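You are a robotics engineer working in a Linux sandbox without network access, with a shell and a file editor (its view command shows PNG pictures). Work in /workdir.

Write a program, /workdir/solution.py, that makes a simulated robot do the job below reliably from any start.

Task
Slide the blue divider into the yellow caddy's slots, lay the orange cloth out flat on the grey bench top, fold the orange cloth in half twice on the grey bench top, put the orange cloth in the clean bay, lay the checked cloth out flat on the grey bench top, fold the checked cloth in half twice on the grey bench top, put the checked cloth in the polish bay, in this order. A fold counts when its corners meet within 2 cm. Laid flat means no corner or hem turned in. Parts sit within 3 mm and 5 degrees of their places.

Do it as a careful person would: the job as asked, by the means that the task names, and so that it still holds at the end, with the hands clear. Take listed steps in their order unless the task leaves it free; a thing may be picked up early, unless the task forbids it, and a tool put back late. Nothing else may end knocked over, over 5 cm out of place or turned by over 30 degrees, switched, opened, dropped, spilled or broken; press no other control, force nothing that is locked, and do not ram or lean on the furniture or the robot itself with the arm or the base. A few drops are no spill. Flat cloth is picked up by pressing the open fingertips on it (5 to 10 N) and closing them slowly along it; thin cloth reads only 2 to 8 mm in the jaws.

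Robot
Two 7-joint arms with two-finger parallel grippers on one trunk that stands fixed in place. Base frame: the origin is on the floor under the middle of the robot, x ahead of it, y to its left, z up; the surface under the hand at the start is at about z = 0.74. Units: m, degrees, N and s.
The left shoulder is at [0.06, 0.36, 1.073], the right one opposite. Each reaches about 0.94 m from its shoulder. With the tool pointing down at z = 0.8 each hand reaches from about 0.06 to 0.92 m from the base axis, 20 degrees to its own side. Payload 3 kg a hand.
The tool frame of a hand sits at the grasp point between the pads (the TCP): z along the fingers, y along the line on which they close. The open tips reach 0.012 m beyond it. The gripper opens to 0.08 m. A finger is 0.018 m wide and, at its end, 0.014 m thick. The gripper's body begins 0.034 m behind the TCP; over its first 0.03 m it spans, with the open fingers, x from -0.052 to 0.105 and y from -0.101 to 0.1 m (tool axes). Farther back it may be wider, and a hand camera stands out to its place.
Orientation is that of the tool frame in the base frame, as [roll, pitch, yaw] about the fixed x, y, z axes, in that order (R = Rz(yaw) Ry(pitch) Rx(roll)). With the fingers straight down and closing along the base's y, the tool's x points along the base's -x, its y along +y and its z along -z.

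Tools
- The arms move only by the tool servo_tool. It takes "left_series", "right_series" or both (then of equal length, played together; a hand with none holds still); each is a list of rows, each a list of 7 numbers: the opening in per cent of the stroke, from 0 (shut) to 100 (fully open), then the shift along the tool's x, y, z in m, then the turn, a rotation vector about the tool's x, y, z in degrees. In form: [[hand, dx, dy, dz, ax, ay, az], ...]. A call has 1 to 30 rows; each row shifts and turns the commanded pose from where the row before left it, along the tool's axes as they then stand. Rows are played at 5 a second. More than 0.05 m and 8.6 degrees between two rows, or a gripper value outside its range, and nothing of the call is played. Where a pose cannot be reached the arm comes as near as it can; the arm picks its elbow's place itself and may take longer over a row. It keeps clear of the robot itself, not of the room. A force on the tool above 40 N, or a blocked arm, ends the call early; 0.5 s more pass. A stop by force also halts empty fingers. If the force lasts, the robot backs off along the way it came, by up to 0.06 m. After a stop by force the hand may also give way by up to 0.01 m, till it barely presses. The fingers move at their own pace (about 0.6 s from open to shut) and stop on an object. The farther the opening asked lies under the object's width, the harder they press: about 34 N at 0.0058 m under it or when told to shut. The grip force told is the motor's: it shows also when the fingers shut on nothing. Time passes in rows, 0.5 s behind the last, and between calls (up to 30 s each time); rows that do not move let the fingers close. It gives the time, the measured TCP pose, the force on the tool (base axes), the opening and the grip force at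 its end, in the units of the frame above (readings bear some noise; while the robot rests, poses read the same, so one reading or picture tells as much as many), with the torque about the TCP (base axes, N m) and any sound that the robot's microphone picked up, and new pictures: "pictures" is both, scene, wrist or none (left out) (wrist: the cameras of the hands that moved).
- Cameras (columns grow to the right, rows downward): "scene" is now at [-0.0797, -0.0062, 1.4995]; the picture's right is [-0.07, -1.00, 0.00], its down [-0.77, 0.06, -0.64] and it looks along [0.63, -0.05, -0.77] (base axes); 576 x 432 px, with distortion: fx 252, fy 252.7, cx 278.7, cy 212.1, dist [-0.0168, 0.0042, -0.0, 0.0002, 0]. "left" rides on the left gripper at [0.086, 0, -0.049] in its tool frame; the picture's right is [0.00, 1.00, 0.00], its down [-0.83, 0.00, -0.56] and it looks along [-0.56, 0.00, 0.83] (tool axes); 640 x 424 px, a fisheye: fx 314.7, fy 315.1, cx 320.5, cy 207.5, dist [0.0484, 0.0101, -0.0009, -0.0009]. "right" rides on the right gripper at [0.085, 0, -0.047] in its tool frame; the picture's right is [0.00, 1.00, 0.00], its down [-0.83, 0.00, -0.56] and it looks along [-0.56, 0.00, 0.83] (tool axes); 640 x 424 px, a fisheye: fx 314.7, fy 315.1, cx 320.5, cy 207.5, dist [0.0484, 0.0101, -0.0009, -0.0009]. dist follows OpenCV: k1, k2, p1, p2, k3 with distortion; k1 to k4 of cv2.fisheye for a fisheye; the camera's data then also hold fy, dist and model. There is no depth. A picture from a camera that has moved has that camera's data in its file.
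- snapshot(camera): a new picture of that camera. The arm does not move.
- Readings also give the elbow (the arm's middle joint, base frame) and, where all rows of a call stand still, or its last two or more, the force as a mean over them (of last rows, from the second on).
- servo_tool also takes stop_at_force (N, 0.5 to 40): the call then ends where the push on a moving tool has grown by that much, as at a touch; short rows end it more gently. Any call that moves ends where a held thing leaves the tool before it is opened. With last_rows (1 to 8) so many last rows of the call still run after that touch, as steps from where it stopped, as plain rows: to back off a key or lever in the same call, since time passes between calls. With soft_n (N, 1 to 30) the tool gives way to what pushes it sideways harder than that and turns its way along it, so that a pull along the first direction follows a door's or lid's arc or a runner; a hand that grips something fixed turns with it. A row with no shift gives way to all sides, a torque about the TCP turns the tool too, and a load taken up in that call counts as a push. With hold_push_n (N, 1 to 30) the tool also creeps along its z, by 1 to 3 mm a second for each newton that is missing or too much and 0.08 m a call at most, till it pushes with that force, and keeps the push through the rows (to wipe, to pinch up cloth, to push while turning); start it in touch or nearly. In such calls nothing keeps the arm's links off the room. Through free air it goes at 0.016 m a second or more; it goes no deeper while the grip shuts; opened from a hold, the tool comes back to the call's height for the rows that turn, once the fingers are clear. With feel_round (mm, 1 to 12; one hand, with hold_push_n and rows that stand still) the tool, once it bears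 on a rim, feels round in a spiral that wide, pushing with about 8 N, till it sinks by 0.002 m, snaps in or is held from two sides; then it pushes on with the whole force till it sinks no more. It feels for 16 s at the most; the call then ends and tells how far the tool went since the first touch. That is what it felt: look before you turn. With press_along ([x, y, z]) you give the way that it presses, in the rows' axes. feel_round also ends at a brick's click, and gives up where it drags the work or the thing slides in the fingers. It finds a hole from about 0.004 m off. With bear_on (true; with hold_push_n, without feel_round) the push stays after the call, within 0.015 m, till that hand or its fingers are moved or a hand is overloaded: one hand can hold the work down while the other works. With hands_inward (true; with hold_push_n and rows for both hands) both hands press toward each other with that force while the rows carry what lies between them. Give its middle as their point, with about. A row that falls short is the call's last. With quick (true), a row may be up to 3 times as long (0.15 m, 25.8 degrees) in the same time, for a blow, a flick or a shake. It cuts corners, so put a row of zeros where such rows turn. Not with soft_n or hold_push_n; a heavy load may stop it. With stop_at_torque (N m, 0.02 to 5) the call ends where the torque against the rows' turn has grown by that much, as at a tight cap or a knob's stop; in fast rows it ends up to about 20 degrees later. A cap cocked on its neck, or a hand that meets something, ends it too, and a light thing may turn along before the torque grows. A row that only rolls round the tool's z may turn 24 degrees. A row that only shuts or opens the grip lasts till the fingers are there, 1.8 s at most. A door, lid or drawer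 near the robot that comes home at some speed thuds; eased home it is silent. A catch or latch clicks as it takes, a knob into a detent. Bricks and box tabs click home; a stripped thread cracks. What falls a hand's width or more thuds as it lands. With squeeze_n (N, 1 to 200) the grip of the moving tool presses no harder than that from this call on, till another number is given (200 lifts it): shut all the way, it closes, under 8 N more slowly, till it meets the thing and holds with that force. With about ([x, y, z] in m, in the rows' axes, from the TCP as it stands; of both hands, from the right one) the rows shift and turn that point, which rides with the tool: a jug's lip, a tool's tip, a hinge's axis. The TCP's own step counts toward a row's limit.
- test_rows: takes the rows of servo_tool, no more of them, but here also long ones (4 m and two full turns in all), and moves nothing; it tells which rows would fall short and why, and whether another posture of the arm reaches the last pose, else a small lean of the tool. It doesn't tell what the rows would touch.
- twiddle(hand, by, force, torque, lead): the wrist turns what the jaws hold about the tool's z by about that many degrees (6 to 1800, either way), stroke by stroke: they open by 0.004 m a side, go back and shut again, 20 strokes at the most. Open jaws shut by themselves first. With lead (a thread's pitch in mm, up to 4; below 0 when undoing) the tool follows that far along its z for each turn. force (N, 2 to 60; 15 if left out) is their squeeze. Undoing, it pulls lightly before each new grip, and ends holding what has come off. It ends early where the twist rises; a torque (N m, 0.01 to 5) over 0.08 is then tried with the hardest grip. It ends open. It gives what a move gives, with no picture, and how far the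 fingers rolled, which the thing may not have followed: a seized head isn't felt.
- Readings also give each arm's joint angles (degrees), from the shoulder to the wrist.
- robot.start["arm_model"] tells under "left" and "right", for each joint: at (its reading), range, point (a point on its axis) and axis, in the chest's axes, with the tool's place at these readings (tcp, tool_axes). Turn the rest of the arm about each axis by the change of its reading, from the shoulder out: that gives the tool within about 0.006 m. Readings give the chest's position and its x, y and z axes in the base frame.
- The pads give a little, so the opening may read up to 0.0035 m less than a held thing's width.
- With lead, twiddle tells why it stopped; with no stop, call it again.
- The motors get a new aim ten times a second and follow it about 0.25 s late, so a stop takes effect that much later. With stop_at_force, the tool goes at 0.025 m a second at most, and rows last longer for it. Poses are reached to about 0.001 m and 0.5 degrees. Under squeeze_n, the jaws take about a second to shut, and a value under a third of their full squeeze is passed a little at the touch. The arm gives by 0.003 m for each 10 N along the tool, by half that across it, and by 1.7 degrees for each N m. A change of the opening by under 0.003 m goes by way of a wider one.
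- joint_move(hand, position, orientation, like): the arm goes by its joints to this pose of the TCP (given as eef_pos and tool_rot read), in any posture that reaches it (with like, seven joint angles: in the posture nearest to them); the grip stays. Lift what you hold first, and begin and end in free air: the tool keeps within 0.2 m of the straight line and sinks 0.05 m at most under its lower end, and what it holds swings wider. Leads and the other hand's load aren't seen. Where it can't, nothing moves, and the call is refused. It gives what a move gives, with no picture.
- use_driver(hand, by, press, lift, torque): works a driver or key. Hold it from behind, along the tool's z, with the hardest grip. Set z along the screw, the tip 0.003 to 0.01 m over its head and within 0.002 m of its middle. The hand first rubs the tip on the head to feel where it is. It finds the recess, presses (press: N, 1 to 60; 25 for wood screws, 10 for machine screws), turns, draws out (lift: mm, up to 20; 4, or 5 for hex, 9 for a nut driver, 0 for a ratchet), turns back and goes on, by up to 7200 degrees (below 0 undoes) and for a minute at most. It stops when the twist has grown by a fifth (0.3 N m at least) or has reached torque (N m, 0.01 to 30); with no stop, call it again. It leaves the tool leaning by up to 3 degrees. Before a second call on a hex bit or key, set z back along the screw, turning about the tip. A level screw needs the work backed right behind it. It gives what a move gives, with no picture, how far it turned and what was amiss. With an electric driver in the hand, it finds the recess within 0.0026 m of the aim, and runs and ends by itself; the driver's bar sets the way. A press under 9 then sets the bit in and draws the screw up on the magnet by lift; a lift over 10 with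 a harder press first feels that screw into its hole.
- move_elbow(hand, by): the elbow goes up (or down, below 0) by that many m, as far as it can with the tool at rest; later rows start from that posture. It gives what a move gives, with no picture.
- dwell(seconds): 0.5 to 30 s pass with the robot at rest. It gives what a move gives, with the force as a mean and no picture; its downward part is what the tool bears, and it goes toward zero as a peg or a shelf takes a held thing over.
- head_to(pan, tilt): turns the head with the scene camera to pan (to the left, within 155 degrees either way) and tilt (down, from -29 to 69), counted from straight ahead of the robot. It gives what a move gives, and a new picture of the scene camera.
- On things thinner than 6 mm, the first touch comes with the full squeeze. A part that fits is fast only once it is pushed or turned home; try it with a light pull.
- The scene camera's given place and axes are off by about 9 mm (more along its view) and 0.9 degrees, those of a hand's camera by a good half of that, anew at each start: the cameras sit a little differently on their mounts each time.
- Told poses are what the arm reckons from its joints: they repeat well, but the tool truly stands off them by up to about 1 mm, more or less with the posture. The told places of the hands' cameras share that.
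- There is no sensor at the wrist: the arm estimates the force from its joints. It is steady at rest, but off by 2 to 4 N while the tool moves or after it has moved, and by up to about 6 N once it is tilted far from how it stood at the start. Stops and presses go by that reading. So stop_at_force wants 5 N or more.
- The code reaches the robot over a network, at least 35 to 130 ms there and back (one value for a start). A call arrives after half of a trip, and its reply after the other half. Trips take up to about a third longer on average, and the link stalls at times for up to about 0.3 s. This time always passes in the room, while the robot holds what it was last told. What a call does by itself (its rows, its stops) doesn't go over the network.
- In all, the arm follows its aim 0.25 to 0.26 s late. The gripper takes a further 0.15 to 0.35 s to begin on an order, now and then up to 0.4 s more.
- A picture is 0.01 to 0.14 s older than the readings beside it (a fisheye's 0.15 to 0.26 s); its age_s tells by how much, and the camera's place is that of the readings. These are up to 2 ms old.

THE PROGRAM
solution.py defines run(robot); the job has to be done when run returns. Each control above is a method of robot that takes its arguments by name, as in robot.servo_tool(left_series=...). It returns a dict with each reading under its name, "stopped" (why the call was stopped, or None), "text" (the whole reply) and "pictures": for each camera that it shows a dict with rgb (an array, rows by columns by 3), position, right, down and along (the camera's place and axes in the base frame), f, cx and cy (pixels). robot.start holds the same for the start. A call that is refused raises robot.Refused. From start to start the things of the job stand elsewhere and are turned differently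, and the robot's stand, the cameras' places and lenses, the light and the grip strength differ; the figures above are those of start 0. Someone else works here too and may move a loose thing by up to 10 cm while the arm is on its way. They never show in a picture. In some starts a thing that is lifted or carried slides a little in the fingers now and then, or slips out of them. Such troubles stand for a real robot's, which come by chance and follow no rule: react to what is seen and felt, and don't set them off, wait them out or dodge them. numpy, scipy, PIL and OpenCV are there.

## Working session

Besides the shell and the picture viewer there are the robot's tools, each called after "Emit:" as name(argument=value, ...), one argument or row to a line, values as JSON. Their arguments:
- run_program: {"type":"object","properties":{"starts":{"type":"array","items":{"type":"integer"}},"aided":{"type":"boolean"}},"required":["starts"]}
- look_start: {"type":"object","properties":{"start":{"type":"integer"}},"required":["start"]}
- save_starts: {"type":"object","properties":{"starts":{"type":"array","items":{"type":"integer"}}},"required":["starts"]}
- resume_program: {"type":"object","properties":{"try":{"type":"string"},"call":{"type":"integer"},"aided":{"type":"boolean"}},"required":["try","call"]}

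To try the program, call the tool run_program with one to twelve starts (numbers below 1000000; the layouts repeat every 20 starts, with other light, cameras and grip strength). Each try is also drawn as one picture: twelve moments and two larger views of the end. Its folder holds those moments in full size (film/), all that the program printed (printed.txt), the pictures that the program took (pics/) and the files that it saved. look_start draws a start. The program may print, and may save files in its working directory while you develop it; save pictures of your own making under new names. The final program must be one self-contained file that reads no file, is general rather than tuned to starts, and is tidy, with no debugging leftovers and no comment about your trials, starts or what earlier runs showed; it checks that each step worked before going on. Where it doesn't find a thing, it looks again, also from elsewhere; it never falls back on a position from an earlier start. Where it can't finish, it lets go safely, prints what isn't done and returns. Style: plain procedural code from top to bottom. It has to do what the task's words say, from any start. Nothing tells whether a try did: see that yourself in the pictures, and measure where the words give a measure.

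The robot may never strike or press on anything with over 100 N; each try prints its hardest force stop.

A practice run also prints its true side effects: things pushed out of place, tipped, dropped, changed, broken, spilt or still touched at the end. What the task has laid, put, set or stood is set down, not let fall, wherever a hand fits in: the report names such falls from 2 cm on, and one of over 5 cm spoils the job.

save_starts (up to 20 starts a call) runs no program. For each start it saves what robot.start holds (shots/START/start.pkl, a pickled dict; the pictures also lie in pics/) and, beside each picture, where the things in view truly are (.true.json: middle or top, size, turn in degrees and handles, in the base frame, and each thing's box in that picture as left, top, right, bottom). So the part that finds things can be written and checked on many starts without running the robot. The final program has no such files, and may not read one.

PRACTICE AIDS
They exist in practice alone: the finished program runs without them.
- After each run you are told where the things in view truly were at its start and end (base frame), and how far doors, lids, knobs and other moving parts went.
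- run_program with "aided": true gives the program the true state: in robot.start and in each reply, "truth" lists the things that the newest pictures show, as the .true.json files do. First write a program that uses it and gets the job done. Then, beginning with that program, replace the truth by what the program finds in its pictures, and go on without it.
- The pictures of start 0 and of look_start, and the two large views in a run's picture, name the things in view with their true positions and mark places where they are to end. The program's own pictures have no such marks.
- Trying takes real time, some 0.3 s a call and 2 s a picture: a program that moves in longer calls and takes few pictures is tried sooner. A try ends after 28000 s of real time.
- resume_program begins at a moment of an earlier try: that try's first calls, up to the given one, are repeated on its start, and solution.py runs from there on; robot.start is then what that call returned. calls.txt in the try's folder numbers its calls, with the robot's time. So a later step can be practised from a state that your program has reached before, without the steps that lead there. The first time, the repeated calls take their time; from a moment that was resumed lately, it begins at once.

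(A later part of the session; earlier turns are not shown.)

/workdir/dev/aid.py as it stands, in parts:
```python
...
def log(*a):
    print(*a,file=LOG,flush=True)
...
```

View /workdir/view/m.png

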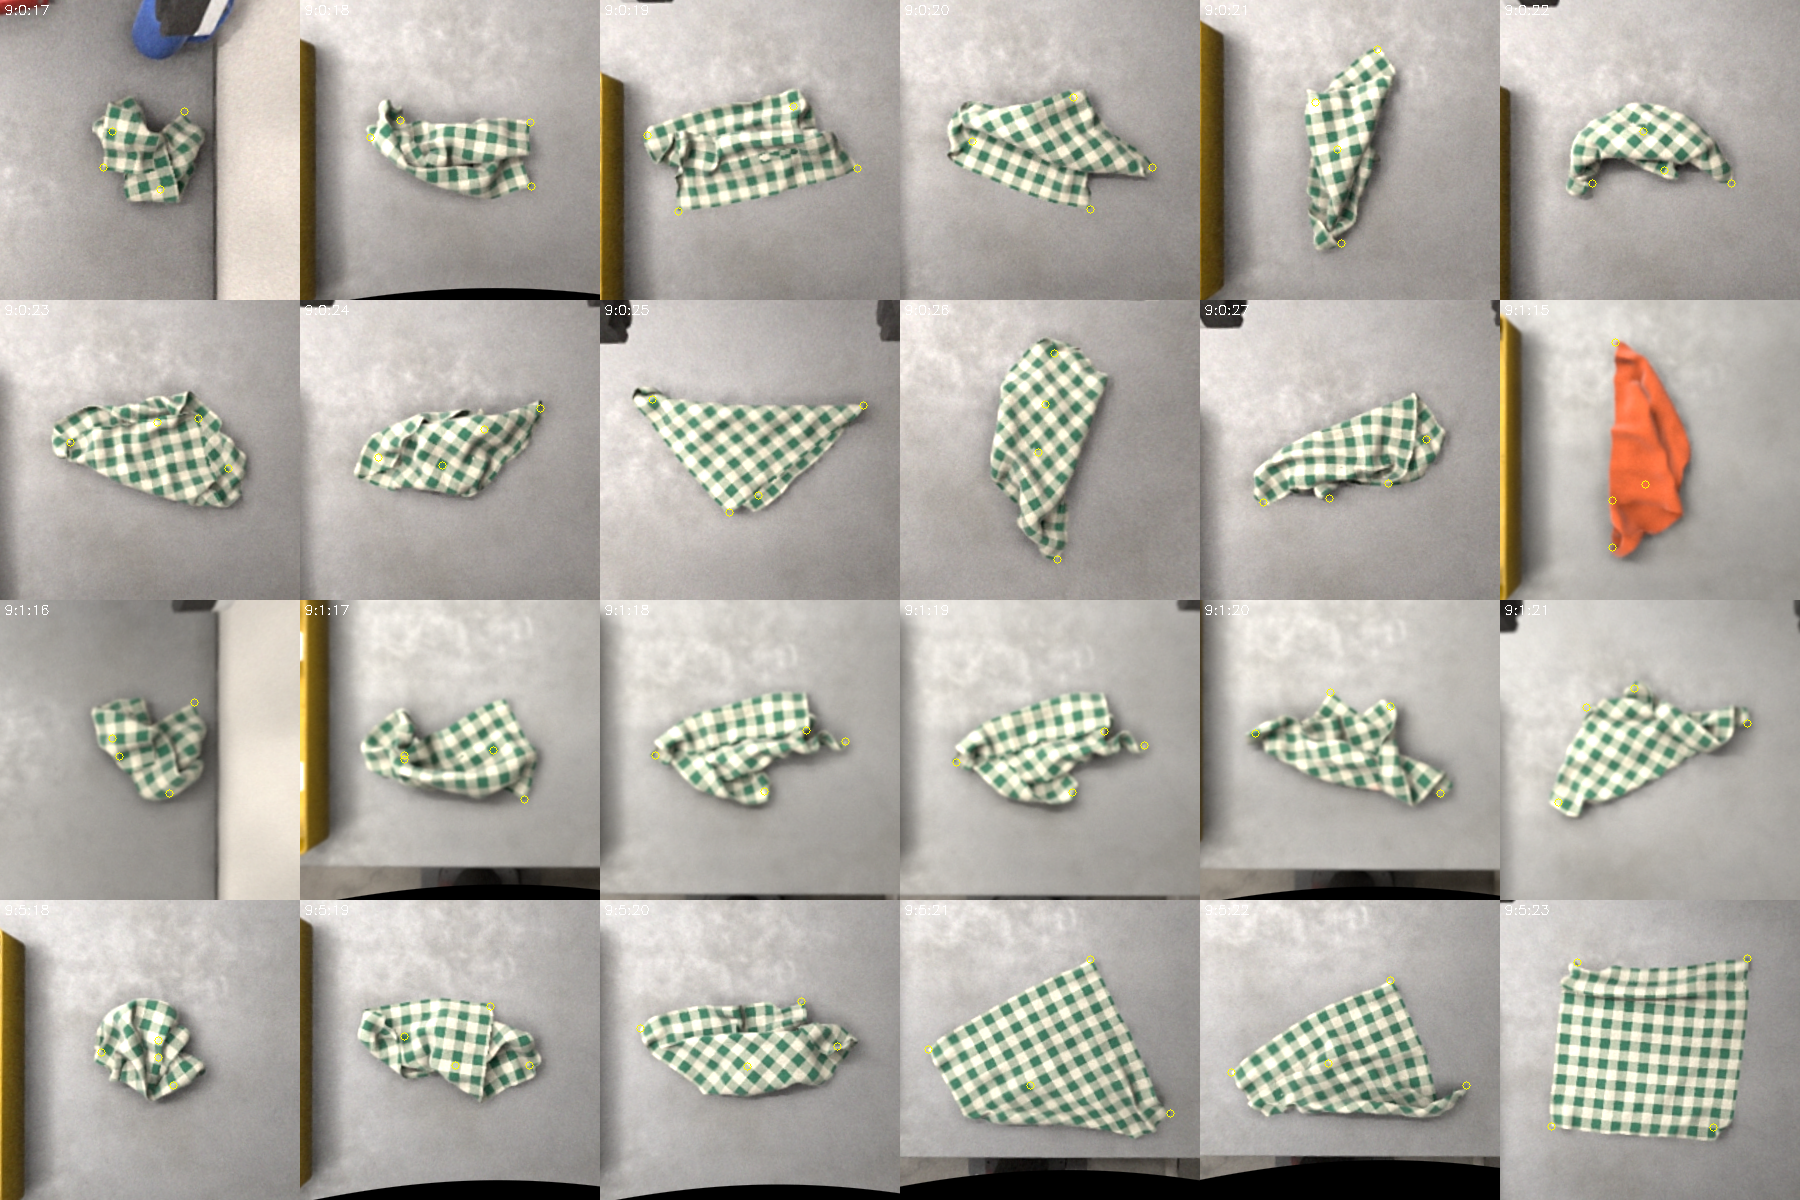

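```bash
cd /workdir; cat > dev/t_pair.py <<'E'
import sys,glob,re,numpy as np
num=lambda s:[float(x) for x in re.findall(r'-?\d+\.?\d*',s)]
R=[];Dr=[];seqs=[]
for f in sorted(glob.glob('/workdir/runs/%s_start*/log.txt'%sys.argv[1])):
    st=None;cur={};seen=None;q=[]
    for l in open(f):
        if l.startswith('    seen'): seen=np.array(num(l.split('open')[0])).reshape(4,3)/1000
        if l.startswith('state'):
            w=l.split(); new=dict(name=w[1],k=int(w[2]),share=float(w[4]),c=seen)
            if st and st['name']==new['name']:
                if 'pair' in cur:
                    d=np.linalg.norm(st['c'][None,:,:2]-cur['pair'][:,None],axis=2); i,j=d.argmin(1)
                    R.append((st['name'][:3],st['share'],cur['score'],int(1000*np.linalg.norm(cur['pair'][0]-cur['pair'][1])),sorted((1000*d.min(1)).astype(int).tolist()),'adj' if (i-j)%2 else 'diag' if i!=j else 'same',cur.get('taut'),cur.get('stop',''),new['share']))
                q.append(('P' if 'pair' in cur else 'H' if 'hem' in cur else 'D')+('!' if cur.get('stop') else '')+'%d'%(100*new['share']))
            elif q: seqs.append((f.split('/')[3][9:],st['name'][:3],' '.join(q))); q=[]
            st=new;cur={}
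        elif l.startswith('pair'): n=num(l); cur['score']=n[0]; cur['pair']=np.array(n[1:5]).reshape(2,2)
        elif l.startswith('hem'): cur['hem']=1
        elif l.startswith('taut'): cur['taut']=int(1000*float(l.split()[1]))
        elif 'STOP' in l: cur['stop']='!'
    if q: seqs.append((f.split('/')[3][9:],st['name'][:3],' '.join(q)))
for s in seqs: print(*s)
if len(sys.argv)>2:
  for r in sorted(R,key=lambda r:(r[5],r[4][1])):
    if not r[7] and r[1]<0.7: print(*r)
E
python3 dev/t_pair.py 009 all
```

```text
0 ora D!43 P43 P76 P87 H97 H85 H89 H!95 H85 H82 H96
0 che D28 D45 D41 P!31 D24 D42 D32 P42 P!43 D!33
1 ora D65 P79 P92 H34 D34 P77 P84 H81 H75 P91 H!33
1 che D33 D34 P!35 D32 P37 P!37 P!73 P89 H94 H87
10 ora D!32 D47 P!57 P76 P83 H83 H92 H!38 D!49 P63 P75
10 che D23 D41 D11 D33 D28 P40 P74 P!44 D36 P38 P!32 P34
11 ora D38 P!40 P!35 P87 H93 H88 H87 H91 H88 H89 H89
11 che D61 P77 P44 D!35 P37 D30 P41 P!72 P83
2 ora D36 P81 H88 H82 H92 H95 H!88 H94 H90 H93
2 che D24 P79 D61 P68 P85 H80 P92 H!42 P69
3 ora D33 P!56 D56 P!56 P86 H93 H83 H88 H82 H!69 D38
3 che D39 D27 P!82 H87 H98 H91 H99 H!47 P81 H78 D49
4 ora D38 P!63 P62 P!89 H89 H!89 H90 H96 H!95 H!34 D33
4 che D28 D40 D28 P56 P65 P88 H!90 D30 P63 P!93 H87
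5 ora D40 P64 P87 H81 H!54 D50 D68 P45 P55 P74 P96
5 che D21 D35 D41 P73 P52 P87 H95 H94 H46
6 ora D27 P32 P63 P!59 D32 D33 P!31 P!28 P35 P!71 P92
6 che D24 D25 D24 D35 P27 P51 P!59 P66 P94 H80
7 ora D48 P60 D51 P45 P!83 H90 H!94 H82 H96 H97 H!97
7 che D37 D26 P!56 P80 H82 H68 P87 H88 H83
8 ora D46 P56 P96 H95 H90 H87 H92 H87 H90 H93 H92
8 che D55 P!43 D44 D36 P!51 D18 D43 P74 P87 H81
9 ora D38 P32 P!71 P83 H90 H91 H83 H91 H91 H91
9 che D50 D57 D65 P!57 P80 P94 H91 H89 H86 H94
ora 0.43 2.25 240 [2, 2] adj 213  0.76
che 0.56 2.5 239 [2, 3] adj None  0.8
ora 0.68 2.45 233 [2, 4] adj None  0.45
ora 0.56 2.9 240 [3, 6] adj 246  0.96
ora 0.57 2.44 250 [3, 7] adj 237  0.86
che 0.68 2.48 231 [1, 8] adj 207  0.85
che 0.58 2.36 208 [1, 9] adj 227  0.8
che 0.52 2.26 190 [7, 11] adj 235  0.87
ora 0.28 2.65 240 [5, 11] adj 173  0.35
che 0.66 2.86 206 [0, 11] adj 207  0.94
ora 0.35 2.4 198 [3, 14] adj 228  0.87
che 0.32 1.96 223 [4, 18] adj 218  0.37
che 0.65 2.58 236 [2, 18] adj 214  0.88
ora 0.63 2.84 248 [7, 20] adj 239  0.75
ora 0.64 2.4 238 [3, 23] adj 218  0.87
ora 0.65 2.07 215 [18, 30] adj 206  0.79
che 0.61 1.85 262 [3, 34] adj 280  0.77
ora 0.49 2.11 242 [2, 37] adj 224  0.63
ora 0.55 2.1 269 [23, 39] adj 261  0.74
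che 0.61 1.41 243 [9, 42] adj 225  0.68
che 0.42 2.11 166 [23, 42] adj 137  0.69
che 0.4 2.29 234 [4, 43] adj 251  0.74
che 0.35 1.44 164 [14, 45] adj 174  0.37
che 0.47 1.83 175 [40, 49] adj 191  0.81
che 0.24 1.75 185 [2, 51] adj 175  0.79
ora 0.34 1.75 194 [9, 53] adj 174  0.77
che 0.68 3.2 190 [14, 54] adj 181  0.87
che 0.27 2.49 256 [61, 63] adj 242  0.51
ora 0.36 2.01 224 [4, 65] adj None  0.81
ora 0.48 2.32 241 [9, 67] adj 245  0.6
che 0.43 1.71 159 [8, 69] adj 163  0.74
che 0.41 1.57 233 [29, 72] adj 249  0.73
ora 0.63 1.76 240 [42, 74] adj 238  0.62
che 0.3 2.1 240 [8, 75] adj 259  0.63
ora 0.32 2.59 171 [4, 78] adj 200  0.63
ora 0.58 2.15 180 [3, 80] adj 166  0.76
ora 0.4 1.85 261 [8, 82] adj 281  0.64
che 0.56 1.74 163 [3, 86] adj 167  0.65
che 0.59 1.68 161 [5, 96] adj 152  0.66
ora 0.46 1.58 270 [2, 96] adj 286  0.56
ora 0.43 2.52 292 [4, 9] diag 296  0.43
che 0.32 2.13 144 [5, 10] diag 176  0.34
ora 0.38 2.22 311 [7, 11] diag 332  0.32
ora 0.45 2.26 245 [22, 37] diag 272  0.55
che 0.32 2.05 290 [6, 41] diag 334  0.42
che 0.36 1.6 299 [48, 49] diag 312  0.38
che 0.3 1.58 203 [28, 52] diag 290  0.41
che 0.28 2.1 217 [2, 59] diag 234  0.4
che 0.28 1.8 193 [1, 65] diag 215  0.56
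che 0.35 1.79 264 [5, 69] diag 249  0.27
ora 0.27 1.32 245 [4, 84] diag 220  0.32
ora 0.51 1.84 280 [5, 107] diag 314  0.45
```

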